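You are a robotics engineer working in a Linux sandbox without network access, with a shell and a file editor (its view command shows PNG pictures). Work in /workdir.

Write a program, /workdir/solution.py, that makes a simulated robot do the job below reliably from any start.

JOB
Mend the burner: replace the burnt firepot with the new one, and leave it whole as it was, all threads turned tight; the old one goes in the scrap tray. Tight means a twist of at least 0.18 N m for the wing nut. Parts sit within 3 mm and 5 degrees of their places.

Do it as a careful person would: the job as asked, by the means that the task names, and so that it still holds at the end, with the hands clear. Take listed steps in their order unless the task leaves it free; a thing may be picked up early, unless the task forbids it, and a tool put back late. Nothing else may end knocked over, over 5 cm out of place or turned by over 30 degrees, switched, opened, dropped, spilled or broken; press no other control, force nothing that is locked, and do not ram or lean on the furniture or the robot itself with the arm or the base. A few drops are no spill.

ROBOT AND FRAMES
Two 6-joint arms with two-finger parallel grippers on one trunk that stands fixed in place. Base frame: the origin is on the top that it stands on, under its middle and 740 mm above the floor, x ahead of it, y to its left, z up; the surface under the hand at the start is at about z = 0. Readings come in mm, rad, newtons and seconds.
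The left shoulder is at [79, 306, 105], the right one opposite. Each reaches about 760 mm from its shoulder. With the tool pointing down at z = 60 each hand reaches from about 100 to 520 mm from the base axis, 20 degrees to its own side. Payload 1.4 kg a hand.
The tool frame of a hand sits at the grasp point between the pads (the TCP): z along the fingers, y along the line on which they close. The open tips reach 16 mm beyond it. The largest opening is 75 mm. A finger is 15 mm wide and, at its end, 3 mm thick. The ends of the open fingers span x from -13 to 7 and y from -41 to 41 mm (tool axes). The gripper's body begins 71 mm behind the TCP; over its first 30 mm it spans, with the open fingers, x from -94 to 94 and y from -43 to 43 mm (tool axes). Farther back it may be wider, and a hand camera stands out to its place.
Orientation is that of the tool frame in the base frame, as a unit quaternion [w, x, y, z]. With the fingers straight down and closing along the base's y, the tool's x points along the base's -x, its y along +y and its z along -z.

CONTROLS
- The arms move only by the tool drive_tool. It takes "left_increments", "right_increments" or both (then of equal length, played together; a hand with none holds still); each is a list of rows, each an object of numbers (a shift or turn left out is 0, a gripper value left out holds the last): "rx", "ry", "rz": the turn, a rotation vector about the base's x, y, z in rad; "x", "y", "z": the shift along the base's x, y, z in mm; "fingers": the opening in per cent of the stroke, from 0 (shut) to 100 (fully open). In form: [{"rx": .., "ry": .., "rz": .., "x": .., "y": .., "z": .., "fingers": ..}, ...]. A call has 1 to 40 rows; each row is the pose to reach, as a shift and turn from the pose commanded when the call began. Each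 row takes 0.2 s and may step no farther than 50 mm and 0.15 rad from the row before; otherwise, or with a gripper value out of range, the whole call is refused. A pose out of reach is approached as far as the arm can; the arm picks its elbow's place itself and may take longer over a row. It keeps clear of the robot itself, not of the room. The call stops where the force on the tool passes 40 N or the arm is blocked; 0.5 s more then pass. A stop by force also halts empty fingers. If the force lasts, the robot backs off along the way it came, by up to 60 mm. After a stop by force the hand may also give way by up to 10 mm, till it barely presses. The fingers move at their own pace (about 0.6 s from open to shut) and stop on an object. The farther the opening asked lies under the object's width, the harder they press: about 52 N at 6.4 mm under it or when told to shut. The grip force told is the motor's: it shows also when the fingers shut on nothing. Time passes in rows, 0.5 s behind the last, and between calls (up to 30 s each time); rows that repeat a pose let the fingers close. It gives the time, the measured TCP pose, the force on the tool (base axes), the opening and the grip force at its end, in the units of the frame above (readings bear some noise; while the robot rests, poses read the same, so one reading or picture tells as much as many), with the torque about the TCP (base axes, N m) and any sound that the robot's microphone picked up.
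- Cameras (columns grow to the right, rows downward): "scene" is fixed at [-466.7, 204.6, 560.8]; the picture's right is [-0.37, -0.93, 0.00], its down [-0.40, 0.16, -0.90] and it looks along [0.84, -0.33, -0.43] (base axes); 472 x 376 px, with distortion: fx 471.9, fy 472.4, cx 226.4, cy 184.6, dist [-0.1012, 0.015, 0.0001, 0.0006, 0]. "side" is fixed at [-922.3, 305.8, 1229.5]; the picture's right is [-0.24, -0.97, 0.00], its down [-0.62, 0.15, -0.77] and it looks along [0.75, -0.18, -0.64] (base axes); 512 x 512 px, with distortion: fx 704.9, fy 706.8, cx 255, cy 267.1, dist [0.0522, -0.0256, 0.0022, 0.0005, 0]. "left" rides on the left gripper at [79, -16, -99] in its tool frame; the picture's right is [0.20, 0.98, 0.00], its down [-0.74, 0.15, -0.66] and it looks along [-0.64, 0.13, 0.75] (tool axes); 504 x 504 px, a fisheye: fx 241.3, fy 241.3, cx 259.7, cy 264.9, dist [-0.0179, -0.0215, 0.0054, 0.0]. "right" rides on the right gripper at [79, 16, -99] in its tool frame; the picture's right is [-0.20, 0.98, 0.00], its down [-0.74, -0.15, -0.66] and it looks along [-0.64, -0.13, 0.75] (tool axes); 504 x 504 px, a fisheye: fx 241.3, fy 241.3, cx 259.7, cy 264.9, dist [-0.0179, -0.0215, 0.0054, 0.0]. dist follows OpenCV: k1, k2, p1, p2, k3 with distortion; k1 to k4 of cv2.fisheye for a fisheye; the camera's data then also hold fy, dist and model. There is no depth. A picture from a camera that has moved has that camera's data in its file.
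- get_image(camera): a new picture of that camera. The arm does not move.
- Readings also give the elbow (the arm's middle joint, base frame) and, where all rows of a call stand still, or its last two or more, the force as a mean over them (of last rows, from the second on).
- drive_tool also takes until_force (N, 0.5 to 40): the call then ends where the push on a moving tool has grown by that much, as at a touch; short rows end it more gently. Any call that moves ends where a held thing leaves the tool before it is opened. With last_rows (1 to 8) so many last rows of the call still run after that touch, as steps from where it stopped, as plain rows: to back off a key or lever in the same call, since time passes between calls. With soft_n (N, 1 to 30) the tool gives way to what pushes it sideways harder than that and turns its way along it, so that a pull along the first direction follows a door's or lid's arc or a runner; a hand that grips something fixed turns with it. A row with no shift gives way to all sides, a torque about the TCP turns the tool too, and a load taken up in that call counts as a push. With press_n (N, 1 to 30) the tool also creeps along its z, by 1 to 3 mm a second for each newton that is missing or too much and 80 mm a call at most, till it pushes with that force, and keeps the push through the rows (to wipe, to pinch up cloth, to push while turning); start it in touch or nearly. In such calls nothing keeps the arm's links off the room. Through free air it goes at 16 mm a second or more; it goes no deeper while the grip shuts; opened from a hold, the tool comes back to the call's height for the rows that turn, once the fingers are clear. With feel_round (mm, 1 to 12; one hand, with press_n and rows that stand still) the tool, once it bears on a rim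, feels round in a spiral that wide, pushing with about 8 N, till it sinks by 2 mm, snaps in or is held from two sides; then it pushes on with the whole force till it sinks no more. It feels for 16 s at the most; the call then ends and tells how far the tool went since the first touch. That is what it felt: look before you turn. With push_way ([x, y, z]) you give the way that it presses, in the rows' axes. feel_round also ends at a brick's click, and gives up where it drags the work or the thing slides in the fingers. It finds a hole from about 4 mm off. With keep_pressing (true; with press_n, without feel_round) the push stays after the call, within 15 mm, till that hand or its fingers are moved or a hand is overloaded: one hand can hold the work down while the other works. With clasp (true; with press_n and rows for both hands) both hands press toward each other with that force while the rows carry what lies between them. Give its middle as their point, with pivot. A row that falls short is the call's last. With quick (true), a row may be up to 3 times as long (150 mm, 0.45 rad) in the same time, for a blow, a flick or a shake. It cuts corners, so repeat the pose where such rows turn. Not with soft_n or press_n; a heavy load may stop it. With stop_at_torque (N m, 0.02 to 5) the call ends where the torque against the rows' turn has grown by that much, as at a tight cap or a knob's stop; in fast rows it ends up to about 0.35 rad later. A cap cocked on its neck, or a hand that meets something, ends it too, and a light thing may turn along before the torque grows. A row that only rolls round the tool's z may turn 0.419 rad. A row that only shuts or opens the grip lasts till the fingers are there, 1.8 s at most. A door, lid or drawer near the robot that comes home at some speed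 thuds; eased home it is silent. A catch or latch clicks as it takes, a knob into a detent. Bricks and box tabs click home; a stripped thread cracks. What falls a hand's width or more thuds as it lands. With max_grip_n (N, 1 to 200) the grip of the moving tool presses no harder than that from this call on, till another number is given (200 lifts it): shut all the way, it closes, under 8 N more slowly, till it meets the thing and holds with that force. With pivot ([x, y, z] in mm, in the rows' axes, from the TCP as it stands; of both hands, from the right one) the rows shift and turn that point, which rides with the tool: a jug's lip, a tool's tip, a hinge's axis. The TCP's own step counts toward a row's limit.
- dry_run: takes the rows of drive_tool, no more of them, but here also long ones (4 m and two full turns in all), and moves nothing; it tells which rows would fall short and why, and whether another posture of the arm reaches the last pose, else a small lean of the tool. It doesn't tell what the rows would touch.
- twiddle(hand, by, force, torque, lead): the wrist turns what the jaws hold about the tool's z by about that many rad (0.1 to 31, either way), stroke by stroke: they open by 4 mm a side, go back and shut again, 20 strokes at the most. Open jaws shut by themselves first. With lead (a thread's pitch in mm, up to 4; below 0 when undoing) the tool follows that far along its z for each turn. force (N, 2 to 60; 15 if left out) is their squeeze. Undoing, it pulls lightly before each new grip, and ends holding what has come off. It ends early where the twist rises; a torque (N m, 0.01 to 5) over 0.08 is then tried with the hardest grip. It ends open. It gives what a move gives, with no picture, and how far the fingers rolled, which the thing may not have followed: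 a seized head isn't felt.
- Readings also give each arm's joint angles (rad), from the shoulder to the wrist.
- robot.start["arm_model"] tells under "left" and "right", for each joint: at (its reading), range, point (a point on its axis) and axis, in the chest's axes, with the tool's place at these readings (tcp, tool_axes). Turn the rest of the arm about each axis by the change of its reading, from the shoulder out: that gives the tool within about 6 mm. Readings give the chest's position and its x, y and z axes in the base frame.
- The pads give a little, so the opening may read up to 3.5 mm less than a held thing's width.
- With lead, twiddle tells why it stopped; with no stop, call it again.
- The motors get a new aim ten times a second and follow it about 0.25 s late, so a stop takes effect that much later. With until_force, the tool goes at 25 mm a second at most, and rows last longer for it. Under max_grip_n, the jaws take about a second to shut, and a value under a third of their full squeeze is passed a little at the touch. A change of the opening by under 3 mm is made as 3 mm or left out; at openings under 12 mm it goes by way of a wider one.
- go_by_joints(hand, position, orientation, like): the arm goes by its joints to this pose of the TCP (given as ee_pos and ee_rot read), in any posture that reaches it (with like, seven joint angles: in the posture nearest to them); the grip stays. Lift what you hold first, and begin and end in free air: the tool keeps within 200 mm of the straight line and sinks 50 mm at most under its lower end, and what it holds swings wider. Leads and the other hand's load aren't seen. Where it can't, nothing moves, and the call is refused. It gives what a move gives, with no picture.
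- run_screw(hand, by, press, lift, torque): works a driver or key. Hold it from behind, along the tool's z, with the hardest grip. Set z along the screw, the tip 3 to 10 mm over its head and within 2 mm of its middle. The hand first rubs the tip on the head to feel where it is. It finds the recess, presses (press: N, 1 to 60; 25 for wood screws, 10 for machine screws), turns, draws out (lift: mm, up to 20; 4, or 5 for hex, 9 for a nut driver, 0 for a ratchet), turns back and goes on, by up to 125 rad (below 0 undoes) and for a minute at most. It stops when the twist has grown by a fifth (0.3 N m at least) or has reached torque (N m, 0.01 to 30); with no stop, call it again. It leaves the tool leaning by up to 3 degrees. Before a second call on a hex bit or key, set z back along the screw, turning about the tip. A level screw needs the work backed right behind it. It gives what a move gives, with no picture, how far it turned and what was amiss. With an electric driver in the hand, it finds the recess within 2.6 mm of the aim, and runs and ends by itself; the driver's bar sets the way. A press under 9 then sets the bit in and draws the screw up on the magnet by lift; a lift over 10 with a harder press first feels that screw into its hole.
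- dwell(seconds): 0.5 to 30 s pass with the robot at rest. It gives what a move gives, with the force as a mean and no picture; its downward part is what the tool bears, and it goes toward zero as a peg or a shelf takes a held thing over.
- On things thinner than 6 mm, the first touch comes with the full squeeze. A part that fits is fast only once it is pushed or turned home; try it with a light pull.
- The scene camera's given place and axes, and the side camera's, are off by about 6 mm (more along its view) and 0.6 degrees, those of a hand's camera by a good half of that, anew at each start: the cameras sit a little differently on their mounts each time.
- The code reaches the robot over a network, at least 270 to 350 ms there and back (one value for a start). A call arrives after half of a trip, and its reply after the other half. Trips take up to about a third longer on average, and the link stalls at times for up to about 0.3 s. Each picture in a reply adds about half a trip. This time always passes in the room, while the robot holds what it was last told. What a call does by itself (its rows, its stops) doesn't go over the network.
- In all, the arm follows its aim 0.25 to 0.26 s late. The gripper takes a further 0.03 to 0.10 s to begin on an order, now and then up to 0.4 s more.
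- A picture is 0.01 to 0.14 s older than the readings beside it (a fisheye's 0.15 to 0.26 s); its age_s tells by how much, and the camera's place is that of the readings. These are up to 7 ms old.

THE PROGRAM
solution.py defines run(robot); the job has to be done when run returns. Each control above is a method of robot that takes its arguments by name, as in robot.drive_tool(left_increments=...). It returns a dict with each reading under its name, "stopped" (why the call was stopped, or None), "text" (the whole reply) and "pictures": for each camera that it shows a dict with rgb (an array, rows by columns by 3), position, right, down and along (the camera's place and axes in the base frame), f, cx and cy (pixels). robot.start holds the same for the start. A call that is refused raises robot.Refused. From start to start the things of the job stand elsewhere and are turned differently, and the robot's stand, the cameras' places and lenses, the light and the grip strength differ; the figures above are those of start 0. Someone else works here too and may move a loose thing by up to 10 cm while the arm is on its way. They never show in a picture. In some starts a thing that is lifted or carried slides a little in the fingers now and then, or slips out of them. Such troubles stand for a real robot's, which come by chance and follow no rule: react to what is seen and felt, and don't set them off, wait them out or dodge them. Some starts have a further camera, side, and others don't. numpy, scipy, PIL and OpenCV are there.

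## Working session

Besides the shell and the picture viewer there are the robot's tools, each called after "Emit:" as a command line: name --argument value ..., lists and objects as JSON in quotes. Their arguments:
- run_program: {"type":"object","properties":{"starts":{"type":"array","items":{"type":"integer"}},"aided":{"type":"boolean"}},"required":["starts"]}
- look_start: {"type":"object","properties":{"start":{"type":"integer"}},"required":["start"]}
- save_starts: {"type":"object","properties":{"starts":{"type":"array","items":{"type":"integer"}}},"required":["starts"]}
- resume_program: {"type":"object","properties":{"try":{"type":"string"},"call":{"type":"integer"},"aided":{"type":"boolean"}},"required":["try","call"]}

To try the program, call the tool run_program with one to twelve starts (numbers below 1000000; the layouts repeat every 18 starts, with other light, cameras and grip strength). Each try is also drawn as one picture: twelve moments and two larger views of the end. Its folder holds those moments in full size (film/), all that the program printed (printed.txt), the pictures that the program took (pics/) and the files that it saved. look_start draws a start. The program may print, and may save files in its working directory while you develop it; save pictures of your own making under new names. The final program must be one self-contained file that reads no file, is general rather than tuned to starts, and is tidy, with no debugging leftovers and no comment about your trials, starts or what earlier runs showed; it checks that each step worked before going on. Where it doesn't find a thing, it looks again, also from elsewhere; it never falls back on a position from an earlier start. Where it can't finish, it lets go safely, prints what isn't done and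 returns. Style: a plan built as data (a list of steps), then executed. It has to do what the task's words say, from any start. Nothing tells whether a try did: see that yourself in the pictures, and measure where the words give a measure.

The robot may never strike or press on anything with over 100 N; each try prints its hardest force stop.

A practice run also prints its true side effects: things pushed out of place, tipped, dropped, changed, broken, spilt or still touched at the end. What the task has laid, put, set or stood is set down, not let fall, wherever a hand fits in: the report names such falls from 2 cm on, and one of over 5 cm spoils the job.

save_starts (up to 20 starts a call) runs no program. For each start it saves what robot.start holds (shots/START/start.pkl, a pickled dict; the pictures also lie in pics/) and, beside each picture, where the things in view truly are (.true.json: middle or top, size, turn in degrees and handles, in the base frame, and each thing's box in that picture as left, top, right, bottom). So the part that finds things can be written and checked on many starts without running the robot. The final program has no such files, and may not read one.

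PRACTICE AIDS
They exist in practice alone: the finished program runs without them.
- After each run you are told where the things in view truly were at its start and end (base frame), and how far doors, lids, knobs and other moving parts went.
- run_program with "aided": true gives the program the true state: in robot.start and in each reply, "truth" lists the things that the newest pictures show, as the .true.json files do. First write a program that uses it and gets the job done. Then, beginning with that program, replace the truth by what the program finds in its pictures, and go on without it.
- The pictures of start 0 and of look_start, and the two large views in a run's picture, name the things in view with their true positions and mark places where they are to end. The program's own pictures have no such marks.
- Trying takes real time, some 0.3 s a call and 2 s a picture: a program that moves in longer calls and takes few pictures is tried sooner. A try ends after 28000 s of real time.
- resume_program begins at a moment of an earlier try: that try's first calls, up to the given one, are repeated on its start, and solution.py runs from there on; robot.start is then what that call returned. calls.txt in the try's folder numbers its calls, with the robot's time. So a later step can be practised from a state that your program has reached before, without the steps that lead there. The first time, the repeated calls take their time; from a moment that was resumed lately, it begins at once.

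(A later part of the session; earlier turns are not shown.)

```bash
cd /workdir && cat src/g_sight.py
```

```text
# ---------------------------------------------------------------- finding the things

TABLE_SPAN, CELL = np.array([[0.0, -760.0], [920.0, 760.0]]), 8.0
LOOKS = (36, 32, 18, 8)


def ramp(values, zero, one):
    return np.clip((values - zero) / (one - zero), 0, 1)


def colours(picture):
    """For each pixel, how much it looks like the yellow table and like the red tray; and its look beside the table's.

    A look is a cell in the space of two hues, brightness and texture."""
    if not hasattr(picture, "classes"):
        r, g, b = np.moveaxis(np.log(cv2.GaussianBlur(picture.rgb.astype(np.float32), (0, 0), 0.9) + 6), -1, 0)
        warm, yellow = r - g, g - b
        likely = (warm > 0) & (warm < 0.4) & (yellow > 0.25) & (g > 4)
        w, y, lit = [np.median(v[likely]) for v in (warm, yellow, g)] if likely.sum() > 500 else (0.2, 0.5, 5.0)
        table = ramp(yellow, 0.5 * y, 0.7 * y) * ramp(abs(warm - w), 0.25, 0.15) * ramp(g - lit, -1.5, -1.1)
        texture = cv2.GaussianBlur(np.hypot(*np.gradient(g)), (0, 0), 1.5)
        looks = np.array([(warm - w + 0.8) / 0.06, (yellow - y + 1.2) / 0.08, (g - lit + 3.4) / 0.25,
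                          np.log(texture / 0.008 + 1e-6) / 0.45])
        picture.classes = np.dstack([table, ramp(warm - w, 0.3, 0.45)]).astype(np.float32)
        picture.looks = np.ravel_multi_index(looks.astype(int), LOOKS, "clip")
    return picture.classes, picture.looks


def likeness(picture, part):
    """For each pixel, how much more its look goes with the part than with the picture at large.

    Texture counts only for a small part, which has it all over."""
    def spread(looks):
        counts = np.bincount(looks, minlength=np.prod(LOOKS)).reshape(LOOKS)
        return ndimage.gaussian_filter(counts / len(looks), [0.9] * 3 + [0.9 if part.high[0] < 25 else 8])

    present = colours(picture)[1]
    own, usual = spread(np.concatenate(part.looks)), spread(present[picture.inside(np.dstack(np.indices(present.shape)[::-1]))])
    return (own / (own + 3 * usual + 2e-6)).astype(np.float32).ravel()[present]


def colours_at(picture, camera, points):
    """The two colour classes at points of the base frame, and whether the points are in the picture."""
    pixels = picture.pixels(carry(inv(camera), points))
    table, red = np.moveaxis(sample(colours(picture)[0], pixels), -1, 0)
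    return table, red, picture.inside(pixels)


def plane(span, step, height=0.0):
    """A grid of points over a span of x and y."""
    axes = [np.arange(low, high + step / 2, step) for low, high in zip(*span)]
    return np.stack(np.meshgrid(*axes, [height], indexing="ij"), -1)[:, :, 0]


def stencil(length, width, yaw, step, reach, middle=(0, 0)):
    """A turned rectangle on a grid of this step, with soft edges."""
    reach = step * np.ceil(reach / step)
    local = plane([(-reach, -reach), (reach, reach)], step) @ spin(yaw)
    beyond = (np.abs(local[..., :2] - middle) - [length / 2, width / 2]).max(-1)
    return ramp(beyond, step / 2, -step / 2).astype(np.float32)


def mean_under(layer, weights):
    return cv2.filter2D(layer.astype(np.float32), -1, weights / weights.sum(), borderType=cv2.BORDER_CONSTANT)


def stands_out(picture, thing, pose, screens):
    """How well the thing's top shows at this pose in the camera's frame, with the table all round it."""
    length, width, height = thing.patch
    border = 8 + 0.15 * width
    top = plane(np.outer([-0.4, 0.4], [length, width]), width / 6, height).reshape(-1, 3)
    edge = Shape(border)
    for z in (0, height):
        edge.loop(ring(length + 2 * border, width + 2 * border, border, z, 1))
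    eye = inv(pose)[:3, 3]
    around = edge.edges[~thing.shape.hides(eye, 3 * edge.edges[:, :3] - 2 * eye, border / 2), :3]
    points = carry(pose, np.vstack([top, around]))
    table, red, shown = colours_at(picture, np.eye(4), points)
    right = np.r_[(red if thing.red else 1 - table)[:len(top)], table[len(top):]]
    right = np.where(shown & unhidden(points, screens), right, 0.5)
    return right[:len(top)].mean() * right[len(top):].sum() / max(len(around), 1)


def patches(picture, camera, thing, span):
    """Poses on the table at which the picture shows a patch of about the thing's size amid bare table."""
    length, width, height = thing.patch
    step, border = np.clip(width / 10, 2.5, 8), 8 + 0.15 * width
    top = plane(span, step, height)
    table, red, shown = colours_at(picture, camera, top)
    below, _, shown_below = colours_at(picture, camera, top * [1, 1, 0])
    inner = np.where(shown, red if thing.red else 1 - table, 0.4)
    outer = np.maximum(np.where(shown, table, 0.4), 0.7 * below * shown_below)
    yaws = np.arange(0, np.pi, np.pi / 18 if length > width else np.pi)
    scores = []
    for yaw in yaws:
        own, near, far = (stencil(length + k * border, width + k * border, yaw, step, 0.7 * length + 2 * border)
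                          for k in (-0.2, 0.6, 2.6))
        scores.append(mean_under(inner, own) * mean_under(outer, far - near))
    best = cv2.GaussianBlur(np.max(scores, 0), (0, 0), 1)
    peaks = np.argwhere((best == cv2.dilate(best, np.ones((9, 9)))) & (best > 0.4))
    peaks = sorted(map(tuple, peaks), key=lambda cell: -best[cell])[:30]
    return [flat(*top[cell][:2], yaws[np.argmax([score[cell] for score in scores])]) for cell in peaks]


def on_map(chart, points):
    """The values of a chart of the table at points of the base frame."""
    cells = (points[..., 1::-1] - TABLE_SPAN[0, ::-1]) / CELL
    return sample(np.pad(chart.astype(np.float32), 1), cells + 1)


def bare_table(views):
    """A chart of where some of the views, each a picture and its camera's pose, show the table itself."""
    cells = plane(TABLE_SPAN, CELL)
    seen = [colours_at(picture, camera, cells) for picture, camera in views]
    return np.max([cv2.morphologyEx(table * shown, cv2.MORPH_OPEN, np.ones((3, 3))) for table, _, shown in seen], 0)


def leaflet_pose(views, bare):
    """Where a leaflet best explains what is hidden of the table, and how well."""
    top = np.zeros(bare.shape, np.uint8)
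    cv2.fillConvexPoly(top, cv2.convexHull(np.argwhere(bare > 0.5)[:, ::-1].astype(np.int32)), 1)
    card = np.linspace(*LEAFLET_CARD, 11)[1::2]
    layers = np.zeros((len(card),) + bare.shape)
    for (picture, camera), (layer, (_, height)) in itertools.product(views, zip(layers, card)):
        eye, points = camera[:3, 3], plane(TABLE_SPAN, CELL, height)
        table, _, shown = colours_at(picture, camera, points)
        behind = on_map(top, eye + (points - eye) * eye[2] / max(eye[2] - height, 1))
        layer += shown * ((1 - table) * behind - 2 * table) / len(views)
    length, width = LEAFLET_FOOT
    yaws = np.arange(0, 2 * np.pi, np.pi / 72)
    scores = []
    for yaw in yaws:
        foot, wider = (stencil(length + more, width + more, yaw, CELL, 290) for more in (0, 50))
        scores.append(mean_under(bare, wider - foot) - 4 * mean_under(bare, foot) + 0.2 * sum(
            mean_under(layer, stencil(length, CELL, yaw, CELL, 240, (0, y))) for layer, (y, _) in zip(layers, card)))
    k, i, j = np.unravel_index(np.argmax(scores), np.shape(scores))
    return flat(*(TABLE_SPAN[0] + CELL * np.array([i, j])), yaws[k]), scores[k][i, j]


def filling(thing, count, random):
    """Points strewn through a thing."""
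    points = random.uniform(thing.low, thing.high, (20 * count, 3))
    inside = [(points @ planes[:, :3].T + planes[:, 3]).max(1) < 0 for planes in thing.shape.solids]
    return points[np.any(inside, 0)][:count]


def poses_in_cloud(thing, cloud, corner, step, random):
    """For each lie, level or askew, different poses at which a thing best fills a cloud of evidence, with their scores."""
    def score(axes, middles):
        cells = (middles[:, None] + body @ axes.transpose(0, 2, 1) - corner) / step
        return ndimage.map_coordinates(cloud, np.moveaxis(cells, -1, 0), order=1, cval=-0.4).mean(1)

    def turns(spread):
        return Rotation.from_rotvec(random.normal(0, spread, (count, 3)) * np.where(askew[:, None], 1, UP)).as_matrix()

    count, body = 2400, filling(thing, 70, random) - thing.middle
    askew = np.arange(count) % 2 == 1
    odds = np.maximum(ndimage.gaussian_filter(cloud, 0.2 * thing.high[1] / step + 0.5), 0).ravel() ** 4 + 1e-30
    cells = random.choice(cloud.size, count, p=odds / odds.sum())
    middles = corner + step * np.transpose(np.unravel_index(cells, cloud.shape))
    lies = random.integers(len(thing.lies), size=count)
    axes = turns(0.3) @ [spin(random.uniform(0, 2 * np.pi)) @ tilted(thing.lies[i].tilt) for i in lies]
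    scores = score(axes, middles)
    for spread in np.geomspace(1, 0.06, 50):
        tries = turns(0.003 * thing.high[0] * spread) @ axes, middles + random.normal(0, 0.3 * thing.high[0] * spread, (count, 3))
        new = score(*tries)
        better = new > scores
        axes[better], middles[better], scores[better] = tries[0][better], tries[1][better], new[better]
    found = []
    for kind in np.unique(2 * lies + askew):
        left = np.flatnonzero(2 * lies + askew == kind)
        found.append([])
        for _ in range(24):
            if len(left):
                i = left[scores[left].argmax()]
                found[-1].append((scores[i], frame(middles[i] - axes[i] @ thing.middle, axes[i])))
                turned = np.abs(np.einsum("nij,ij->nj", axes[left], axes[i]) * [1, 1, 0]).sum(1)
                turned += np.einsum("ni,i->n", axes[left, :, 2], axes[i, :, 2])
                left = left[(turned < 3 - (6 / thing.high[0]) ** 2) | (np.linalg.norm(middles[left] - middles[i], axis=1) > 15)]
    return found


class Eyes:
    """Draws what is known of the things, and of the hands that look at them, out of pictures."""

    def __init__(self, belief, things):
        self.belief, self.things = belief, things
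        self.random = np.random.default_rng(0)

    def scenery(self, picture, thing):
        """The thing's shape with the larger parts on it, and all else that may hide it."""
        shape, back = Shape().add(thing.shape), inv(picture.pose_at(self.belief.mean))
        screens = [(picture.fingers, inv(picture.hand.mount), 1.5)]
        for other in self.things:
            if other.holder is thing and other.patch[1] > 20:
                shape.add(other.shape, other.local)
            elif other is not thing and other.known:
                screens.append((other.shape, back @ other.pose, -0.3 if other is thing.holder else 1.0))
        return shape, screens

    def view(self, picture, thing):
        """The thing's expected pose in the camera's frame, and how that changes with the belief."""
        def pose_at(mean):
            return inv(picture.pose_at(mean)) @ thing.pose_at(mean)

        parts = np.r_[picture.hand.part, thing.part, thing.holder.part if isinstance(thing.holder, Thing) else []]
        return pose_at(self.belief.mean), self.belief.slope(pose_at, parts.astype(int))

    def expected(self, picture, thing):
        """The best fit near the pose that the thing is believed to have."""
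        guess, slope = self.view(picture, thing)
        cover = slope @ self.belief.cover @ slope.T
        spread = np.sqrt(np.diag(cover))
        shape, screens = self.scenery(picture, thing)
        reach = int(np.clip(6 + 700 * spread[:3].max() / norm(guess[:3, 3]), 8, 60))
        turns = np.arange(1, min(2 * spread[5], np.pi / 2) * thing.high[0] / 5 + 0.5) * 5 / thing.high[0]
        loose = 4 * cover + doubt(1.0, 0.5, thing.high * [0, 0, 0.7])
        guesses = [guess @ flat(0, 0, yaw) for yaw in np.r_[0, turns, -turns]]
        return locate(picture, shape, guesses, loose, screens, reach)

    def elsewhere(self, picture, thing):
        """The best fit among the patches that may be the thing: near its last place, if it had one."""
        camera = picture.pose_at(self.belief.mean)
        span = thing.pose[:2, 3] + np.outer([-1, 1], [150 + thing.high[0]] * 2) if thing.known else TABLE_SPAN
        shape, screens = self.scenery(picture, thing)
        poses = [inv(camera) @ pose for pose in patches(picture, camera, thing, span)]
        scores = [stands_out(picture, thing, pose, screens) for pose in poses]
        turns = np.arange(0, np.pi, np.pi / 10) if thing.patch[0] == thing.patch[1] else [0, 0.08, -0.08]
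        loose = doubt([12, 12, 10], [3, 3, 8], (0, 0, thing.patch[2]))
        fits = [locate(picture, shape, [poses[i] @ flat(0, 0, yaw) for yaw in turns], loose, screens, 8)
                for i in np.argsort(scores)[::-1][:3] if scores[i] > 0.45]
        for fit in fits:
            fit.colour = stands_out(picture, thing, fit.pose, screens)
        return max(fits, key=lambda fit: fit.merit * fit.colour, default=Fit(np.eye(4)))

    def learn(self, picture, thing, fit, rough=0.0):
        guess, slope = self.view(picture, thing)
        noise = 4 * fit.cover + doubt(0.1, 0.05, thing.high * [0, 0, 0.7])
        noise += doubt(rough, 0.2 * rough, inv(fit.pose)[:3, 3])
        self.belief.learn(slope, apart(guess, fit.pose), noise)

    def alike(self, picture, thing, fit):
        """The fit, or its like turned by half a turn, whichever is nearer to the thing's believed pose."""
        guess = self.view(picture, thing)[0]
        if abs(yaw_of(inv(guess) @ fit.pose)) > np.pi / 2:
            half = block_diag(spin(np.pi), spin(np.pi))
            fit.pose, fit.cover = fit.pose @ flat(0, 0, np.pi), half @ fit.cover @ half
        return fit

    def agrees(self, picture, thing, fit):
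        guess, slope = self.view(picture, thing)
        return self.belief.surprise(slope, apart(guess, fit.pose), 4 * fit.cover + doubt(3, 1.5)) < 25

    def adopt(self, picture, thing, fit, rough=0.0):
        """Take it that the thing stands on the table where this fit shows it."""
        pose = picture.pose_at(self.belief.mean) @ fit.pose
        thing.set(None, flat(*pose[:2, 3], yaw_of(pose)), (80, 80, 2.5), (0.3, 0.3, 20))
        self.learn(picture, thing, fit, rough)

    def discover(self, pictures, thing):
        """Search all these pictures for a thing; take the clearest sighting, then all that agree with it."""
        thing.found = False
        sightings = [(self.elsewhere(picture, thing), picture) for picture in pictures]
        for fit, picture in sorted(sightings, key=lambda sighting: -sighting[0].merit):
            if fit.share * fit.colour > 0.52:
                fit = self.alike(picture, thing, fit)
                if not thing.found:
                    self.adopt(picture, thing, fit, 2.0)
                elif self.agrees(picture, thing, fit):
                    self.learn(picture, thing, fit, 2.0)
        return thing.found

    def see(self, picture, thing):
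        """Correct what is known of a thing from a new picture; tells whether it shows there."""
        if thing.holder is None:
            place = picture.hand.tool[:3, 3]
            same = thing.seen_from is not None and thing.seen_from[0] is picture.hand
            far = min(norm(place - thing.seen_from[1]) / 250, 1) if same else 1
            thing.loosen(np.array([1, 1, 0]) * (0.15 + 3 * far), (0, 0, 0.1 + 0.6 * far))
            self.belief.fade(thing.part[2:5], np.exp(-far), thing.slack[2:5])
            thing.seen_from = picture.hand, place
        elif thing.holder is picture.hand:
            thing.loosen((0.3, 0.05, 0.3), (0.1, 1, 0.1))
        fit = self.expected(picture, thing)
        if fit.share < 0.62 and thing.holder is picture.hand:
            thing.loosen((2.5, 0.2, 2.5), (0.3, 6, 0.3))
            fit = max(fit, self.expected(picture, thing), key=lambda fit: fit.merit)
        elif fit.share < 0.62 and thing.holder is None and tilt_of(thing.pose) < 0.1:
            other = self.elsewhere(picture, thing)
            if other.share * other.colour > 0.42 and other.merit > 1.1 * fit.merit:
                fit = self.alike(picture, thing, other)
                if not self.agrees(picture, thing, fit):
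                    self.adopt(picture, thing, fit)
                    return True
        shows = fit.share > 0.42 and fit.count > 6 + 0.4 * thing.high[0]
        if shows:
            self.learn(picture, thing, fit)
            for part in self.things:
                if part.lies and thing in (part, part.holder):
                    self.note_looks(picture, part)
        return shows

    # -- parts that have fallen

    def note_looks(self, picture, part):
        points = carry(inv(picture.pose_at(self.belief.mean)) @ part.pose, filling(part, 150, self.random))
        pixels = picture.pixels(points[unhidden(points, self.scenery(picture, part)[1])])
        columns, rows = np.round(pixels[picture.inside(pixels)]).astype(int).T
        part.looks = [*part.looks[-12:], colours(picture)[1][rows, columns]]

    def evidence(self, pictures, part, points):
        """For each point, how much the pictures speak for the part being there."""
        total = np.zeros(len(points), np.float32)
        views = [carry(inv(picture.pose_at(self.belief.mean)), points) for picture in pictures]
        pixels = [picture.pixels(view) for picture, view in zip(pictures, views)]
        likes = [sample(likeness(picture, part), spots) for picture, spots in zip(pictures, pixels)]
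        likely = np.max(likes, 0) > 0.3
        for picture, view, spots, like in zip(pictures, views, pixels, likes):
            shown = picture.inside(spots)
            shown[shown & likely] = unhidden(view[shown & likely], self.scenery(picture, part)[1])
            total += shown * (like - 0.4)
        gaps = [np.linalg.norm(points[likely] - other.place, axis=1) - 22 if other.lies is NUT_LIES
                else other.distance(points[likely]) + other.margin
                for other in self.things if other.known and other is not part]
        total[np.flatnonzero(likely)[np.min(gaps, 0) < -1.5]] = -0.6 * len(pictures)
        return total / len(pictures)

    def fix_view(self, picture, mark):
        """Correct a picture's camera by a mark, if that is in view, and keep it so."""
        if picture.inside(picture.pixels(carry(self.view(picture, mark)[0], mark.middle))):
            self.see(picture, mark)
        camera = picture.pose_at(self.belief.mean)
        picture.pose_at = lambda mean: camera
        return picture

    def at_rest(self, part, pose):
        """The lie nearest to a pose; the pose made level, unless the part leans on something; whether it could be so."""
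        lie, pose = max(((lie, pose @ flat(0, 0, yaw)) for lie in part.lies for yaw in (0, np.pi)),
                        key=lambda both: tilted(both[0].tilt)[2] @ both[1][2, :3])
        others, middle = [other for other in self.things if other.known and other is not part], carry(pose, part.middle)
        level = max(other.top * (np.abs(carry(inv(other.pose), middle)[:2]) < other.high[:2]).all() for other in others)
        rest = part.resting(lie.tilt)
        rest = flat(*middle[:2], yaw_of(pose @ inv(rest)), level) @ rest
        level = tilt_of(pose @ inv(rest)) < 0.1 + 3 / part.high[0] and abs(carry(rest, part.middle)[2] - middle[2]) < 11
        leaning = min(other.distance(carry(pose, part.corners)).min() for other in others) < 7
        return lie, pose if leaning and not level else rest, leaning or level

    def track_down(self, pictures, part, reach):
        """Find a part within reach of its last place, however it lies: by its looks, then by its edges."""
        def fits(pose):
            return [locate(picture, part.shape, [inv(camera) @ pose], doubt(4, 3, part.middle), screen, 8, 1)
                    for picture, camera, screen in zip(pictures, cameras, screens)]

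        part.found = False
        step = max(reach / 70, 2.0)
        corner = np.r_[part.place[:2] - reach, -12.0]
        cells = np.moveaxis(np.indices((int(2 * reach / step),) * 2 + (int(156 / step),)), 0, -1)
        cloud = self.evidence(pictures, part, corner + step * cells.reshape(-1, 3)).reshape(cells.shape[:3])
        kinds = poses_in_cloud(part, cloud, corner, step, self.random)
        best = max(kind[0][0] for kind in kinds)
        guesses = [pose for kind in kinds for score, pose in kind if score > min(best - 0.15, kind[0][0] - 0.06)]
        cameras = [picture.pose_at(self.belief.mean) for picture in pictures]
        screens = [self.scenery(picture, part)[1] for picture in pictures]
        poses = []
        for picture, camera, screen in zip(pictures, cameras, screens):
            near = [inv(camera) @ pose for pose in guesses]
            poses += [camera @ fit.pose for fit in likely_fits(picture, part.shape, near, doubt(5, 8, part.middle), screen, 8, 8)]
        pose, seen = max(((pose, fits(pose)) for pose in poses), default=(None, []),
                         key=lambda both: sum(fit.merit for fit in both[1]) * (1 if self.at_rest(part, both[0])[2] else 0.7))
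        seen = [(picture, fit) for picture, fit in zip(pictures, seen) if fit.share > 0.42]
        if not seen or best + max(fit.share for _, fit in seen) < 0.55:
            return False
        part.set(None, pose, 15, 15)
        for picture, fit in seen:
            self.learn(picture, part, fit, 1.0)
        part.lie, pose, _ = self.at_rest(part, part.pose)
        part.set(None, pose, (9, 9, 2.5), 2.5)
        return True
```

```bash
cd /workdir && cat src/h_job.py | sed -n 1,360p
```

```text
# ---------------------------------------------------------------- turning a nut

STROKE_OPENING, THREAD_START, TIGHT = 55.0, 93.3, 0.3


class Strokes:
    """A hand's half turns about a stud, between the tool's yaws low and high in the burner's frame."""

    def __init__(self, hand, seat, grasp, low):
        self.hand, self.seat, self.low, self.high = hand, seat, low, low + np.pi
        self.take(grasp)

    def take(self, grasp):
        self.grasp = flat(0, 0, -yaw_of(grasp @ frame(axes=DOWN))) @ grasp

    def upright(self, yaw, height):
        """The tool's pose at this yaw, with the nut's underside at this height."""
        return self.seat.support.pose @ flat(self.seat.x, 0, yaw, height) @ self.grasp

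    def pose(self, yaw, height):
        """That pose, or one leant a little where the arm can't take it."""
        return self.hand.leaning(self.upright(yaw, height), 0.13, 0.02)

    def sweep(self, yaws, heights, step):
        """Joint goals from the first yaw and height to the second, in turns of at most step."""
        shares = paced(int(abs(yaws[1] - yaws[0]) / step) + 2)
        return [self.hand.posture(self.pose(np.interp(k, (0, 1), yaws), np.interp(k, (0, 1), heights))) for k in shares]

    def swing(self, yaws, height):
        """Open, and go round the nut for a new grip."""
        over = height + 3
        goals = self.sweep(yaws, (over, over), 0.38) + [self.hand.posture(self.pose(yaws[1], height))]
        self.hand.go(goals, STROKE_OPENING, wait=1, quick=True)

    def comes_up(self, yaw, height):
        """Pull lightly; tells whether the nut comes along."""
        self.hand.go(self.sweep((yaw, yaw), (height, height + 10), 1), free=False)
        return self.hand.tool[2, 3] - self.pose(yaw, height)[2, 3] > 6


# ---------------------------------------------------------------- the job

# A place on a support: x and z there, the poses that fit with a cost for each, and the height at which a thing enters.
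Seat = namedtuple("Seat", "support x z poses entry")

# A hand and a grasp with which something can be done, and what that costs.
Way = namedtuple("Way", "cost hand grasp")

# Views over the table, as the arm's swing toward the middle and the hand's roll.
OVERVIEWS = ([(0, 1.92), (0.7, 1.92), (0.7, -1.92), (0, -1.92)],
             [(-0.6, 1.92), (0.35, 1.2), (1.1, 1.92), (1.1, -1.92), (0.35, -1.2), (-0.6, -1.92)])

# Shifts of the aim, in the thing's axes, for one try after another at a close fit.
PECKS = [(0, 0), (0, 0), (1.2, 0), (-1.2, 0), (0, 1.2), (0, -1.2), (2.4, 0), (-2.4, 0)]


def tray_poses():
    """Poses of a pot in the tray, each with a cost: in its middle, or else toward an end or a side."""
    foot, poses = ring(80, 44, 4, 0), []
    for yaw in np.radians(np.arange(0, 360, 15)):
        play = np.array([62, 47]) - 9 - (foot @ spin(yaw).T).max(0)[:2]
        for shift in np.array(list(itertools.product((0, -1, 1), repeat=2))) * play:
            if not shift.any() or play.min() > -3:
                poses.append((1.5 * abs(np.sin(yaw)) ** 0.5 + 10 * shift.any(), flat(*shift, yaw, TRAY_FLOOR)))
    return sorted(poses, key=first)


class Job:
    """The steps of the plan. Each starts from whatever state things are in, so it can be tried again."""

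    def __init__(self, robot):
        belief = Belief()
        self.hands = [Hand(robot, side, belief) for side in ("left", "right")]
        self.things = {thing.name: thing for thing in (
            Thing("burner", base_shape(), belief, (180, 104, BASE_TOP), top=BASE_TOP),
            Thing("old pot", pot_shape(), belief, (88, 52, POT_HEIGHT), POT_LIES, 38, 1.0),
            Thing("new pot", pot_shape(), belief, (88, 52, POT_HEIGHT), POT_LIES, 38, 1.0),
            Thing("bar", bar_shape(), belief, (164, 28, 5), BAR_LIES, 22, 0.7),
            Thing("first nut", nut_shape(), belief, (13, 13, 9), NUT_LIES, 22),
            Thing("second nut", nut_shape(), belief, (13, 13, 9), NUT_LIES, 22),
            Thing("tray", tray_shape(), belief, (130, 100, 22), top=TRAY_FLOOR, red=True),
            Thing("leaflet", leaflet_shape(), belief, margin=18),
            Thing("stand", stand_shape(), belief))}
        self.burner = burner = self.things["burner"]
        self.seats = {
            "pocket": Seat(burner, 0, POT_SEAT, [(0, flat(0, 0, yaw, POT_SEAT)) for yaw in (0, np.pi)], BASE_TOP - POT_SEAT),
            "pillars": Seat(burner, 0, BAR_SEAT, [(3 * yaw, flat(0, 0, yaw, BAR_SEAT)) for yaw in (0, np.pi)],
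                            STUD_TOP - BAR_SEAT),
            "first stud": Seat(burner, -STUD_X, NUT_SEAT, None, STUD_TOP - NUT_SEAT),
            "second stud": Seat(burner, STUD_X, NUT_SEAT, None, STUD_TOP - NUT_SEAT),
            "tray": Seat(self.things["tray"], 0, TRAY_FLOOR, tray_poses(), None)}
        for name, seat in (("old pot", "pocket"), ("bar", "pillars"), ("first nut", "first stud"),
                           ("second nut", "second stud")):
            self.things[name].set(burner, flat(self.seats[seat].x, 0, 0, self.seats[seat].z))
        self.things["stand"].set(None, np.eye(4))
        self.room = Room(self.hands, list(self.things.values()))
        self.eyes = Eyes(belief, list(self.things.values()))
        self.random = np.random.default_rng(0)
        self.free_table = None
        self.busy = None
        self.failed = []

    # -- looking

    def wake(self):
        """Draw the hands back from the things, and lift them."""
        for hand in self.hands:
            hand.find_mount(hand.frame_picture(hand.robot.start["pictures"][hand.side]))
            foot = hand.linkage.foot[:3, 3]
            away = 120 * unit((foot - hand.tool[:3, 3]) * [1, 1, 0]) + [0, 28 * np.sign(foot[1]), 30]
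            hand.go(hand.line(frame(away) @ hand.tool))
        self.rest()

    def rest(self):
        for hand in self.hands:
            self.room.settle(hand)

    def overview(self, views):
        pictures = []
        for hand, (swing, roll) in itertools.product(self.hands, views):
            self.room.travel(hand, high_posture(-swing * np.sign(hand.linkage.foot[1, 3]), roll))
            pictures.append(hand.look())
        return pictures

    def survey(self):
        """Find burner, tray, new pot and leaflet, and chart the free table."""
        pictures, wanted = [], [self.things[name] for name in ("burner", "tray", "new pot")]
        for views in OVERVIEWS:
            pictures += self.overview(views)
            wanted = [thing for thing in wanted if not self.eyes.discover(pictures, thing)]
            if not wanted:
                break
        else:
            raise Trouble("I can't find the " + " and the ".join(thing.name for thing in wanted))
        views = [(picture, picture.pose_at(self.eyes.belief.mean)) for picture in pictures]
        bare = bare_table(views)
        self.free_table = CELL * cv2.distanceTransform(np.pad(bare > 0.5, 1).astype(np.uint8), cv2.DIST_L2, 5)[1:-1, 1:-1]
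        pose, score = leaflet_pose(views, bare)
        if score > 0.45:
            self.things["leaflet"].set(None, pose)

    def watch(self, hand, *things):
        """Take a picture, and learn from it about these things and the hand's load; tells whether the last one shows."""
        if hand.load and not hand.holds(hand.load):
            raise Trouble("the %s has left the fingers" % hand.load.name)
        picture, shows = hand.look(), False
        for thing in filter(None, (hand.load, *things)):
            shows = self.eyes.see(picture, thing)
        return shows

    def viewpoints(self, hands, place, height):
        """Up to three postures of one of the hands, from which it sees a place from different sides."""
        def postures(hand):
            bearing = np.arctan2(*(place - hand.linkage.foot[:3, 3])[1::-1])
            for roll in np.array([1.7, 0, -1.7]) + self.random.uniform(-0.2, 0.2, 3):
                for more, back in ((0, 0), (30, 0), (30, 60), (70, 0), (70, 130), (120, 220)):
                    pose = frame(place + spin(bearing) @ [-back, 0, height + more], spin(bearing + roll) @ DOWN)
                    posture, room = hand.solve(hand.leaning(pose))
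                    if room > 0.03 and self.room.clearance(hand, posture)[0] > 25:
                        yield posture, 5 - (more + back) / 100 - abs(np.pi - tilt_of(hand.linkage.tool(posture)))
                        break

        views = {hand: list(postures(hand)) for hand in hands}
        hand = max(hands, key=lambda hand: sum(worth for _, worth in views[hand]) + (hand is self.busy))
        return [(hand, posture) for posture, _ in views[hand]]

    def pictures_of(self, place, height):
        """Pictures of a place from several sides, with the tool this high over it."""
        pictures = []
        for self.busy, posture in self.viewpoints(self.hands, place, height):
            self.room.travel(self.busy, posture, STROKE)
            pictures.append(self.eyes.fix_view(self.busy.look(), self.burner))
        return pictures

    def search(self, part):
        """Find a part that has fallen or isn't where it was, and see how it lies."""
        last = part.pose
        pictures = self.pictures_of(part.place * [1, 1, 0], 185)
        for reach in (200, 420):
            if self.eyes.track_down(pictures, part, reach):
                if self.eyes.track_down(self.pictures_of(part.place, 45 + part.rise), part, 50):
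                    return
            part.set(None, last)
            part.lose()
            pictures += self.overview(OVERVIEWS[0]) if reach < 400 else []
        raise Trouble("I can't find the " + part.name)

    def look_for(self, hand, thing):
        """Look from several sides round the last place of a thing that wasn't there."""
        for looker in [hand] + [other for other in self.hands if other is not hand and not hand.load]:
            for _, posture in self.viewpoints([looker], thing.place * [1, 1, 0], 185):
                self.room.travel(looker, posture)
                if self.watch(looker, thing):
                    return
        raise Trouble("I can't find the " + thing.name)

    def check(self, hand, thing):
        """See that a thing shows unless it is hidden; else look for it, or note that it must be searched for."""
        if not self.watch(hand, thing) and self.room.hidden(hand, hand.tool, thing) < 0.4:
            if thing.lies:
                thing.lose()
            else:
                self.recover()
                self.look_for(hand, thing)
            raise Trouble("the %s wasn't in sight" % thing.name)

    def come_to(self, hand, goal, thing, height, opening=None):
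        """Bring a hand this far over goal(), a tool pose that goes with the thing, and see that the thing is there."""
        planned, self.busy = goal(), hand
        self.room.travel(hand, hand.solve(hand.leaning(raised(planned, height)))[0], opening)
        self.check(hand, thing)
        if norm(goal()[:3, 3] - planned[:3, 3]) > 25 or hand.solve(goal())[1] < 0.005:
            raise Trouble("the %s isn't where it was" % thing.name)

    def aim(self, hand, goal, thing, within, looks=3, free=True):
        """Move to goal(), a tool pose that goes with the thing, and trim by pictures till it is this near."""
        for _ in range(looks):
            planned = goal()
            hand.reach(planned, within, free=free)
            self.check(hand, thing)
            if norm(goal()[:3, 3] - planned[:3, 3]) > 15:
                raise Trouble("the %s isn't where it was" % thing.name)
            if hand.miss(goal()) < 1.2 * within:
                return
        hand.reach(goal(), within, free=free)

    # -- choosing hands, grasps and places

    def effort(self, hand, thing, grasp, pose, support=None, held=False):
        """How awkward it is to take or leave a thing at this pose."""
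        tool = pose @ grasp.pose
        return self.room.effort(hand, [tool, withdrawn(tool, thing.rise)], grasp.hold.opening, thing, support,
                                thing.load(inv(grasp.pose)) if held else None)

    def way_in(self, hand, thing, grasp, seat):
        """The least effort with which this grasp serves a seat, and the pose or the strokes that go with it."""
        best = np.inf, None
        if seat.poses:
            for cost, pose in seat.poses:
                if cost < best[0]:
                    cost += self.effort(hand, thing, grasp, seat.support.pose @ pose, seat.support, True)
                    best = min(best, (cost, pose), key=first)
            return best
        outward = carry(seat.support.pose, [seat.x, 0, 0]) - hand.linkage.foot[:3, 3]
        low = np.arctan2(outward[1], outward[0]) - yaw_of(seat.support.pose) - np.pi / 2
        for shift in (0, -0.2, 0.2, -0.35, 0.35):
            if abs(shift) < best[0]:
                strokes = Strokes(hand, seat, grasp.pose, low + shift)
                stops = list(itertools.product(strokes.low + np.linspace(0, np.pi, 9), (seat.z + 17, seat.z)))
                cost = abs(shift) + self.room.effort(hand, (strokes.pose(*stop) for stop in stops), STROKE_OPENING, thing,
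                                                     seat.support)
                if cost < best[0]:
                    cost += 100 * max(norm(apart(strokes.upright(*stop), strokes.pose(*stop))[3:]) for stop in stops)
                best = min(best, (cost, strokes), key=first)
        return best

    def ways(self, thing, lie, price=lambda hand, grasp: 0):
        """The ways to hold a thing that lies so, cheapest first, where price tells what comes on top."""
        ways = [Way(cost + (hand is not self.busy) + price(hand, grasp), hand, grasp)
                for hand in self.hands for cost, grasp in thing.grasps(lie)]
        ways = sorted((way for way in ways if way.cost < np.inf), key=first)
        if not ways:
            raise Trouble("no hand reaches the place of the " + thing.name)
        return ways

    def ways_to(self, thing, seat):
        return self.ways(thing, thing.lies[0], lambda hand, grasp: self.way_in(hand, thing, grasp, seat)[0])

    def ways_to_tip(self, thing):
        """The ways to hold a lying thing with which it can be let go a step nearer to standing."""
        def price(_, grasp):
            body, fingers = over_table(thing.resting(thing.lie.release) @ grasp.pose, grasp.hold.opening)
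            return (max(22 - body, 0) / 9) ** 2 + max(-fingers, 0) if body > 0 and fingers > -4.5 else np.inf

        return self.ways(thing, thing.lie, price)

    def best_pick(self, thing, ways, pose, support=None, bound=np.inf):
        """Of these ways, the one in which a thing at this pose is taken best."""
        best = Way(bound, None, None)
        for (cost, hand, grasp), narrow in itertools.product(ways, (False, True)):
            if narrow:
                cost, grasp = cost + 4, Grasp(grasp.pose, grasp.hold._replace(opening=grasp.hold.width + 9))
            tool = pose @ grasp.pose
            if cost < best.cost:
                cost += self.effort(hand, thing, grasp, pose, support)
            if cost < best.cost and not thing.held:
                cost += 8 * sum(norm(apart(tool, other) * [1, 1, 1, 50, 50, 50]) < 15 for other in self.failed)
                cost += 8 * self.room.hidden(hand, withdrawn(tool, thing.rise), thing.holder or thing)
            best = min(best, Way(cost, hand, grasp), key=first)
        return best

    def free_spot(self, thing, tilt, onward=None):
        """A pose on the free table at which a held thing can be left at this tilt, and then be taken in an onward way."""
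        hand, grasp, rest = thing.holder, thing.grasp, thing.resting(tilt)
        body, fingers = over_table(rest @ grasp.pose, grasp.hold.opening)
        if min(body, fingers) < -6.5:
            return None
        rest = raised(rest, max(-fingers, 0))
        size = np.ptp(carry(rest, thing.corners), axis=0)[:2]
        spots = plane([(120, -600), (620, 600)], 25).reshape(-1, 3)
        spots = spots[on_map(self.free_table, spots) > 30 + size.min() / 2]
        poses = np.array([flat(x, y, yaw) for x, y, _ in spots for yaw in np.arange(0, 2 * np.pi, np.pi / 6)])
        cover = plane([-size / 2, size / 2], size.min() / 2, 10).reshape(-1, 3)
        points = np.einsum("nij,kj->nki", poses[:, :3, :3], cover) + poses[:, None, :3, 3]
        gaps = [other.distance(points) for other in self.room.obstacles() if other.holder is None]
        gaps = np.min(gaps + [on_map(self.free_table, points) + 15], 0).min(1)
        costs = np.linalg.norm(poses[:, :3, 3] - hand.tool[:3, 3], axis=1) / 200 + (np.maximum(100 - gaps, 0) / 35) ** 2
        best, least = None, np.inf
        for i in np.flatnonzero(gaps > 35)[np.argsort(costs[gaps > 35])]:
            if costs[i] + (onward[0].cost if onward else 0) > least:
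                break
            cost = costs[i] + self.effort(hand, thing, grasp, poses[i] @ rest, held=True)
            if onward and cost < least:
                way = self.best_pick(thing, onward, poses[i] @ rest, bound=least - cost)
                cost += way.cost if way.hand else np.inf
            if cost < least:
                best, least = poses[i] @ rest, cost
        return best

    # -- taking and leaving

    def pick(self, thing, way):
        def goal():
            return thing.pose @ way.grasp.pose

        hand, hold, mark = way.hand, way.grasp.hold, thing.holder or thing
        self.failed.append(goal())
        self.come_to(hand, goal, mark, thing.rise + 35, hold.opening)
        self.aim(hand, lambda: withdrawn(goal(), thing.rise), mark, 1.8, looks=2)
        tips = over_table(goal(), hold.opening)[1]
        if tips - thing.underside < 1.5 and not (thing.standing and hold.leans):
            # What lies so low is caught only with the fingertips right down on its ground.
            self.aim(hand, lambda: withdrawn(goal(), 8), mark, 1.1, looks=2)
            if hand.lower(goal(), (-1, -4, -7)) > 7:
                raise Trouble("the fingers don't get down to the " + thing.name)
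            hand.relax()
        else:
            self.aim(hand, goal, mark, 1.1, looks=2, free=tips > 6)
        hand.grip(hold.width + 7)
        hand.grip(0)
        thing.width = hold.width if hold.leans else max(hand.gap, 4)
        if not hand.holds(thing):
            thing.lose()
            raise Trouble("the fingers missed the " + thing.name)
        self.taken(hand, thing, nudged(way.grasp.pose, apart(goal(), hand.tool) * [1, 0, 1, 0, 1, 0]))
        if hand.drive(hand.line(raised(hand.tool, thing.rise), 8), free=False):
            thing.lose()
            hand.load = None
            raise Trouble("the %s didn't come along" % thing.name)
        self.failed.pop()
        self.watch(hand)
        hand.rise(25)

    def taken(self, hand, thing, grasp):
        thing.set(hand, inv(grasp), (1.0, 0.3, 1.0), (0.5, 1.5, 8 if thing.lie is NUT_LIES[0] else 0.5))
        hand.load = thing

    def leave(self, thing, place, support, spread):
        """Open, note where the thing now lies, with the tilt that it has at this place, and rise clear of it."""
        hand = thing.holder
```

```bash
cd /workdir && cat src/h_job.py | sed -n 360,700p; cat src/i_plan.py
```

```text
        hand = thing.holder
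        hand.let_go(np.clip(thing.width + 15, thing.lie.hold.opening, STROKE))
        pose = frame(thing.pose[:3, 3], spin(yaw_of(thing.pose @ inv(place))) @ place[:3, :3])
        thing.set(support, inv(support.pose) @ pose if support else pose, *spread)
        hand.rise(thing.rise + 10, 12)

    def set_down(self, thing, place, support=None):
        """Leave a held thing at place() on the table or in the tray, by touch."""
        def goal():
            return place() @ inv(thing.local)

        hand = self.busy = thing.holder
        if support:
            self.come_to(hand, goal, support, 55)
            self.aim(hand, lambda: raised(goal(), 28), support, 1.5)
        else:
            self.room.travel(hand, hand.solve(hand.leaning(raised(goal(), 50)))[0])
            self.watch(hand)
        hand.reach(raised(goal(), 14), 2)
        height = hand.lower(goal(), np.arange(4, -21, -4))
        if abs(height) > 13 or not hand.holds(thing):
            raise Trouble("the %s didn't come to stand" % thing.name)
        self.leave(thing, place(), support, ((2, 2, 1.5), (0.3, 0.3, 4)))
        if not self.watch(hand, support, thing):
            thing.lose()
        hand.rise(25)

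    def park(self, thing, onward=None):
        """Leave a held thing on the free table, lying as it did, where it can be taken in one of the onward ways."""
        spot = self.free_spot(thing, thing.lie.tilt, onward)
        if spot is None:
            raise Trouble("there is no free spot for the " + thing.name)
        self.set_down(thing, lambda: spot)

    def take(self, thing, ways):
        """Pick a thing up in one of these ways; where none suits the place it lies at, move it instead."""
        pinches = [Way(cost + 12, hand, grasp) for cost, grasp in thing.pinches() for hand in self.hands]
        direct = self.best_pick(thing, ways, thing.pose, thing.holder)
        easy = self.best_pick(thing, self.ways(thing, thing.lie) + sorted(pinches, key=first), thing.pose, thing.holder)
        if not easy.hand:
            thing.lose()
            raise Trouble("no hand reaches the " + thing.name)
        if direct.cost < easy.cost + ways[0].cost + 7:
            self.pick(thing, direct)
        else:
            self.pick(thing, easy)
            self.park(thing, ways)
            if not easy.grasp.hold.leans:
                thing.lose()

    def tip(self, thing):
        """Let a held thing go at the tilt from which it rolls on toward standing."""
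        spot = self.free_spot(thing, thing.lie.release)
        if spot is None:
            self.park(thing, self.ways_to_tip(thing))
        else:
            self.set_down(thing, lambda: spot)
            thing.lose()

    def stand_up(self, thing):
        """See to it that a part which may have fallen is found, and the right way up."""
        for _ in range(16):
            if not thing.known:
                self.search(thing)
            elif thing.standing:
                return
            elif thing.held:
                self.tip(thing)
            else:
                self.take(thing, self.ways_to_tip(thing))
        raise Trouble("the %s won't stand" % thing.name)

    def fetch(self, thing, seat):
        """Get a thing into a hand that can bring it to the seat; gives the pose or the strokes that go with the grasp."""
        for _ in range(5):
            self.stand_up(thing)
            if not thing.held:
                self.take(thing, self.ways_to(thing, seat))
            if thing.held:
                effort, way = self.way_in(thing.holder, thing, thing.grasp, seat)
                if effort < np.inf:
                    return way
                self.park(thing, self.ways_to(thing, seat))
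        raise Trouble("I can't get a good hold of the " + thing.name)

    def lay_aside(self, thing, seat):
        """Stand a thing on the table, clear of the burner, where it can be taken for the seat."""
        for _ in range(4):
            self.stand_up(thing)
            points = carry(thing.pose, thing.points)
            if not thing.held:
                if thing.pose[2, 3] < 8 and min(other.distance(points).min() for other in self.room.obstacles([thing])) > 25:
                    return
                self.take(thing, self.ways_to(thing, seat))
            if thing.held:
                self.park(thing, self.ways_to(thing, seat))
        raise Trouble("the %s doesn't come to lie clear" % thing.name)

    def lies_in(self, thing, tray):
        """Whether a thing lies level on the tray's floor; one that is lost is searched for first."""
        if not thing.known:
            self.search(thing)
        pose = inv(tray.pose) @ thing.pose
        level = tilt_of(pose @ inv(thing.resting(thing.lie.tilt))) < 0.1 and carry(pose, thing.corners)[:, 2].min() < 14
        return level and not thing.held and (np.abs(carry(pose, thing.middle)[:2]) < 32).all()

    def discard(self, thing, seat):
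        """Stand a thing in the tray."""
        if not self.lies_in(thing, seat.support):
            pose = self.fetch(thing, seat)
            self.set_down(thing, lambda: seat.support.pose @ pose, seat.support)
            if not self.lies_in(thing, seat.support):
                raise Trouble("the %s doesn't stand well in the %s" % (thing.name, seat.support.name))

    def off_seat(self, thing, seat):
        return inv(seat.support.pose @ flat(seat.x, 0, 0, seat.z)) @ thing.pose

    def seated(self, thing, seat):
        off = self.off_seat(thing, seat)
        return norm(off[:2, 3]) < 3 and abs(off[2, 3]) < 3.5 and tilt_of(off) < np.radians(3.5)

    def fit_in(self, thing, seat):
        """Put the pot into its pocket, or the bar over its studs."""
        def goal(shift=(0, 0), height=0.0):
            return seat.support.pose @ pose @ frame((*shift, height)) @ inv(thing.local)

        pose = self.fetch(thing, seat)
        hand = thing.holder
        self.come_to(hand, goal, seat.support, seat.entry + 50)
        self.aim(hand, lambda: goal(height=seat.entry + 16), seat.support, 1.5, looks=1)
        for shift in PECKS:
            self.aim(hand, lambda: goal(shift, seat.entry + 4), seat.support, 0.7, looks=4)
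            hand.lower(goal(shift), np.r_[np.arange(seat.entry - 5, 0, -7), -2, -6])
            thing.loosen((1, 0, 1), (0, 3, 0))
            self.watch(hand, seat.support)
            if self.seated(thing, seat):
                break
            hand.go(hand.line(raised(hand.tool, goal(height=seat.entry + 6)[2, 3] - hand.tool[2, 3]), 6), free=False)
        else:
            raise Trouble("the %s won't go in" % thing.name)
        self.leave(thing, seat.support.pose @ pose, seat.support, ((1, 1, 2), (1, 2, 1)))
        if not self.watch(hand, seat.support, thing) or not self.seated(thing, seat):
            thing.lose()
            raise Trouble("the %s doesn't sit in its place" % thing.name)
        thing.set(seat.support, flat(*thing.local[:2, 3], yaw_of(thing.local), seat.z))
        hand.rise(25)

    # -- the nuts

    def set_nut(self, nut, seat, yaw, height):
        nut.set(seat.support, flat(seat.x, 0, yaw, np.clip(height, seat.z, THREAD_START)))
        nut.lie, nut.width = nut.lies[0], nut.lies[0].hold.width

    def on_stud(self, nut, seat):
        """Whether a nut is on this stud; one that is lost is searched for first."""
        if not nut.known:
            self.search(nut)
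            off = self.off_seat(nut, seat)
            if norm(off[:2, 3]) < 7 and tilt_of(off) < 0.3 and off[2, 3] > -6:
                self.set_nut(nut, seat, yaw_of(off), seat.z + off[2, 3])
        return nut.holder is seat.support

    def come_to_nut(self, nut, seat, twist):
        """Bring open fingers round a nut on its stud, twisted so against its wings; gives the strokes and their yaw."""
        height = nut.local[2, 3]
        _, hand, grasp = self.ways_to(nut, seat)[0]
        strokes = self.way_in(hand, nut, grasp, seat)[1]
        self.come_to(hand, lambda: strokes.pose(strokes.low + np.pi / 2, height), seat.support, 65, STROKE_OPENING)
        grasp = next((way.grasp for way in self.ways_to(nut, seat) if way.hand is hand), grasp)
        strokes = self.way_in(hand, nut, grasp, seat)[1] or strokes
        for end in (strokes.high, strokes.low):
            self.come_to(hand, lambda: strokes.pose(end, height), seat.support, 45)
        nut.loosen((0.3, 0.3, 1.0), (0, 0, 50))
        self.check(hand, nut)
        self.set_nut(nut, seat, yaw_of(nut.local), nut.local[2, 3])
        height = nut.local[2, 3]
        yaw = strokes.low + (yaw_of(nut.local) + twist - strokes.low) % np.pi
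        self.come_to(hand, lambda: strokes.pose(yaw, height), seat.support, 35)
        self.aim(hand, lambda: strokes.pose(yaw, height + 14), seat.support, 1.5, looks=1)
        return strokes, yaw

    def stroke(self, strokes, nut, yaws, step, limit):
        """Shut the fingers on a nut and turn it from one yaw to the other; tells whether that met this torque."""
        hand, height = strokes.hand, nut.local[2, 3]
        hand.reach(strokes.pose(yaws[0], height), 1.4, 10, tries=2, free=False)
        end = max(height + PITCH * (yaws[1] - yaws[0]) / (2 * np.pi), strokes.seat.z)
        stopped = hand.drive(strokes.sweep(yaws, (height, end), step), 0, free=False, wait=1, quick=True, stop_at_torque=limit)
        if stopped and not hand.holds(nut):
            hand.grip(0)
        if not hand.holds(nut):
            raise Trouble("the fingers missed the " + nut.name)
        self.set_nut(nut, strokes.seat, yaws[1] + TWIST * np.sign(yaws[0] - yaws[1]), end)
        return bool(stopped)

    def lifts_off(self, strokes, nut, yaw):
        """Lift a gripped nut off its stud, if a light pull moves it."""
        hand = strokes.hand
        if not strokes.comes_up(yaw, nut.local[2, 3]):
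            return False
        self.taken(hand, nut, flat(0, 0, TWIST) @ strokes.grasp)
        hand.rise(12, 5, free=False)
        self.watch(hand, strokes.seat.support)
        hand.rise(20)
        return True

    def unscrew(self, nut, seat):
        """Turn a nut off its stud by half turns, and lift it."""
        strokes, yaw = self.come_to_nut(nut, seat, TWIST)
        hand = strokes.hand
        if nut.local[2, 3] > THREAD_START - 2.5:
            # At the end of the stud it may lie loose, or be caught askew: then it is first turned in.
            hand.reach(strokes.pose(yaw, nut.local[2, 3]), 1.4, 10, tries=2, free=False)
            hand.grip(0)
            if hand.holds(nut) and self.lifts_off(strokes, nut, yaw):
                return
            self.stroke(strokes, nut, (yaw, strokes.low), 0.2, 0.3)
            strokes.swing((strokes.low, strokes.high), nut.local[2, 3])
            self.stroke(strokes, nut, (strokes.high, strokes.low), 0.2, 0.3)
            yaw = strokes.low
        for count in range(20):
            height = nut.local[2, 3]
            if count % 3 == 1:
                self.aim(hand, lambda: strokes.pose(yaw, height), seat.support, 1.3, looks=1, free=False)
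            near_end = height > THREAD_START - 2
            if self.stroke(strokes, nut, (yaw, strokes.high), 0.1 if count < 2 else 0.3, 0.45 if near_end else 5):
                raise Trouble("the %s is jammed" % nut.name)
            if near_end and self.lifts_off(strokes, nut, strokes.high):
                return
            yaw = strokes.low
            strokes.swing((strokes.high, yaw), nut.local[2, 3])
        raise Trouble("the %s doesn't come off" % nut.name)

    def take_off(self, nut, seat):
        """Unscrew a nut and stand it on the table."""
        if self.on_stud(nut, seat):
            self.unscrew(nut, seat)
        self.lay_aside(nut, seat)

    def start_thread(self, nut, seat):
        """Set a nut on its stud and give it half a turn, till it holds against a pull; gives the strokes."""
        def goal(shift=(0, 0), height=STUD_TOP):
            strokes.take(frame((*shift, 0)) @ inv(nut.local))
            return strokes.pose(strokes.high, height)

        strokes = self.fetch(nut, seat)
        hand, ends, pressed = strokes.hand, (strokes.high, strokes.low), THREAD_START - 4.5
        self.come_to(hand, goal, seat.support, 35)
        for shift in PECKS:
            self.aim(hand, lambda: goal(height=STUD_TOP + 9), seat.support, 1.3, looks=1)
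            self.aim(hand, lambda: goal(shift, STUD_TOP + 2.8), seat.support, 0.6, looks=4)
            hand.go(hand.line(goal(shift, pressed), 3), free=False)
            goal()
            hand.go(strokes.sweep(ends, (pressed, pressed), 0.14), free=False)
            if not hand.holds(nut):
                raise Trouble("the %s has left the fingers" % nut.name)
            if not strokes.comes_up(strokes.low, THREAD_START - 1):
                hand.load = None
                self.set_nut(nut, seat, strokes.low + TWIST, THREAD_START - PITCH / 2)
                return strokes
            hand.go(strokes.sweep(ends[::-1], (STUD_TOP + 9,) * 2, 0.14))
            nut.loosen((1, 0, 1), (0, 3, 0))
        self.recover()
        self.park(nut, self.ways_to(nut, seat))
        raise Trouble("the %s doesn't take the thread" % nut.name)

    def screw_on(self, nut, seat):
        """Run a nut down its stud by half turns, and turn it tight."""
        if self.on_stud(nut, seat) and nut.local[2, 3] > THREAD_START - 1.5:
            self.unscrew(nut, seat)
        if nut.holder is seat.support:
            strokes, yaw = self.come_to_nut(nut, seat, -TWIST)
        else:
            strokes = self.start_thread(nut, seat)
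            strokes.swing((strokes.low, strokes.high), nut.local[2, 3])
            yaw = strokes.high
        hand, friction = strokes.hand, [0.08]
        for count in range(20):
            height = nut.local[2, 3]
            if count % 3 == 0:
                self.aim(hand, lambda: strokes.pose(yaw, height), seat.support, 1.3, looks=1, free=False)
            step, limit = (0.3, 0.3) if height > seat.z + 1.7 else (0.085, 0.17)
            if not self.stroke(strokes, nut, (yaw, strokes.low), step, limit):
                friction.append(hand.torque[2])
            elif self.tighten(strokes, nut, np.median(friction) + TIGHT):
                break
            yaw = strokes.high
            strokes.swing((strokes.low, yaw), nut.local[2, 3])
        else:
            raise Trouble("the %s doesn't get tight" % nut.name)
        hand.let_go(STROKE_OPENING)
        hand.rise(30, 10)
        nut.loosen((0.3, 0.3, 2.5), (0, 0, 20))
        if not self.watch(hand, seat.support, nut) or not self.seated(nut, seat):
            raise Trouble("the %s isn't down on the bar" % nut.name)
        hand.rise(25)

    def tighten(self, strokes, nut, enough):
        """Turn on by small steps till the twist reads enough; False where the stroke ends first."""
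        hand, height = strokes.hand, nut.local[2, 3]
        off = yaw_of(inv(strokes.seat.support.pose) @ hand.tool @ inv(strokes.grasp)) - strokes.low
        twists = [hand.torque[2]]
        for yaw in np.arange(strokes.low + wrap(off - np.pi / 2) + np.pi / 2, strokes.low, -0.045)[1:]:
            hand.drive([hand.posture(strokes.pose(yaw, height))], free=False)
            twists.append(hand.torque[2])
            if np.mean(twists[-2:]) > enough or twists[-1] > enough + 0.12:
                self.set_nut(nut, strokes.seat, yaw + TWIST, height)
                return True
        return False

    # -- when something goes wrong

    def recover(self):
        """Bring the busy hand into free air, with its load if it still has it."""
        hand = self.busy
        if hand is None:
            return
        if hand.load:
            hand.grip(0)
            if not hand.holds(hand.load):
                hand.load.lose()
                hand.load = None
        if not hand.load:
            hand.let_go(min(max(hand.gap + 20, STROKE_OPENING), STROKE))
        if self.room.clearance(hand, hand.angles)[0] < 25:
            hand.rise(45, 10, free=False)

    def give_up(self):
        """Stand down what a hand still holds, and lift the hands."""
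        for hand in self.hands:
            if hand.load:
                self.park(hand.load)
        self.rest()
# ---------------------------------------------------------------- the plan

Step = namedtuple("Step", "action thing seat words")

PLAN = [
    Step(Job.wake, None, None, "lift the hands"),
    Step(Job.survey, None, None, "find the things"),
    Step(Job.take_off, "first nut", "first stud", "unscrew the first wing nut and lay it aside"),
    Step(Job.take_off, "second nut", "second stud", "unscrew the second wing nut and lay it aside"),
    Step(Job.lay_aside, "bar", "pillars", "lay the baffle bar aside"),
    Step(Job.discard, "old pot", "tray", "put the burnt firepot in the scrap tray"),
    Step(Job.fit_in, "new pot", "pocket", "set the new firepot in the burner"),
    Step(Job.fit_in, "bar", "pillars", "put the baffle bar back"),
    Step(Job.screw_on, "first nut", "first stud", "screw the first wing nut on, tight"),
    Step(Job.screw_on, "second nut", "second stud", "screw the second wing nut on, tight"),
    Step(Job.rest, None, None, "take the hands clear"),
]
TRIES = 10


def attempt(robot, action, *arguments):
    """Do something; tells whether it went well, and prints why if it didn't."""
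    try:
        action(*arguments)
        return True
    except (Trouble, robot.Refused, np.linalg.LinAlgError) as trouble:
        print("Trouble:", str(trouble)[:110])
        return False


def run(robot):
    job = Job(robot)
    for number, step in enumerate(PLAN):
        arguments = (job.things[step.thing], job.seats[step.seat]) if step.thing else ()
        for _ in range(TRIES):
            if attempt(robot, step.action, job, *arguments):
                break
            attempt(robot, job.recover)
        else:
            attempt(robot, job.give_up)
            print("Not done:", "; ".join(left.words for left in PLAN[number:]))
            return
    print("The burner is mended.")
```

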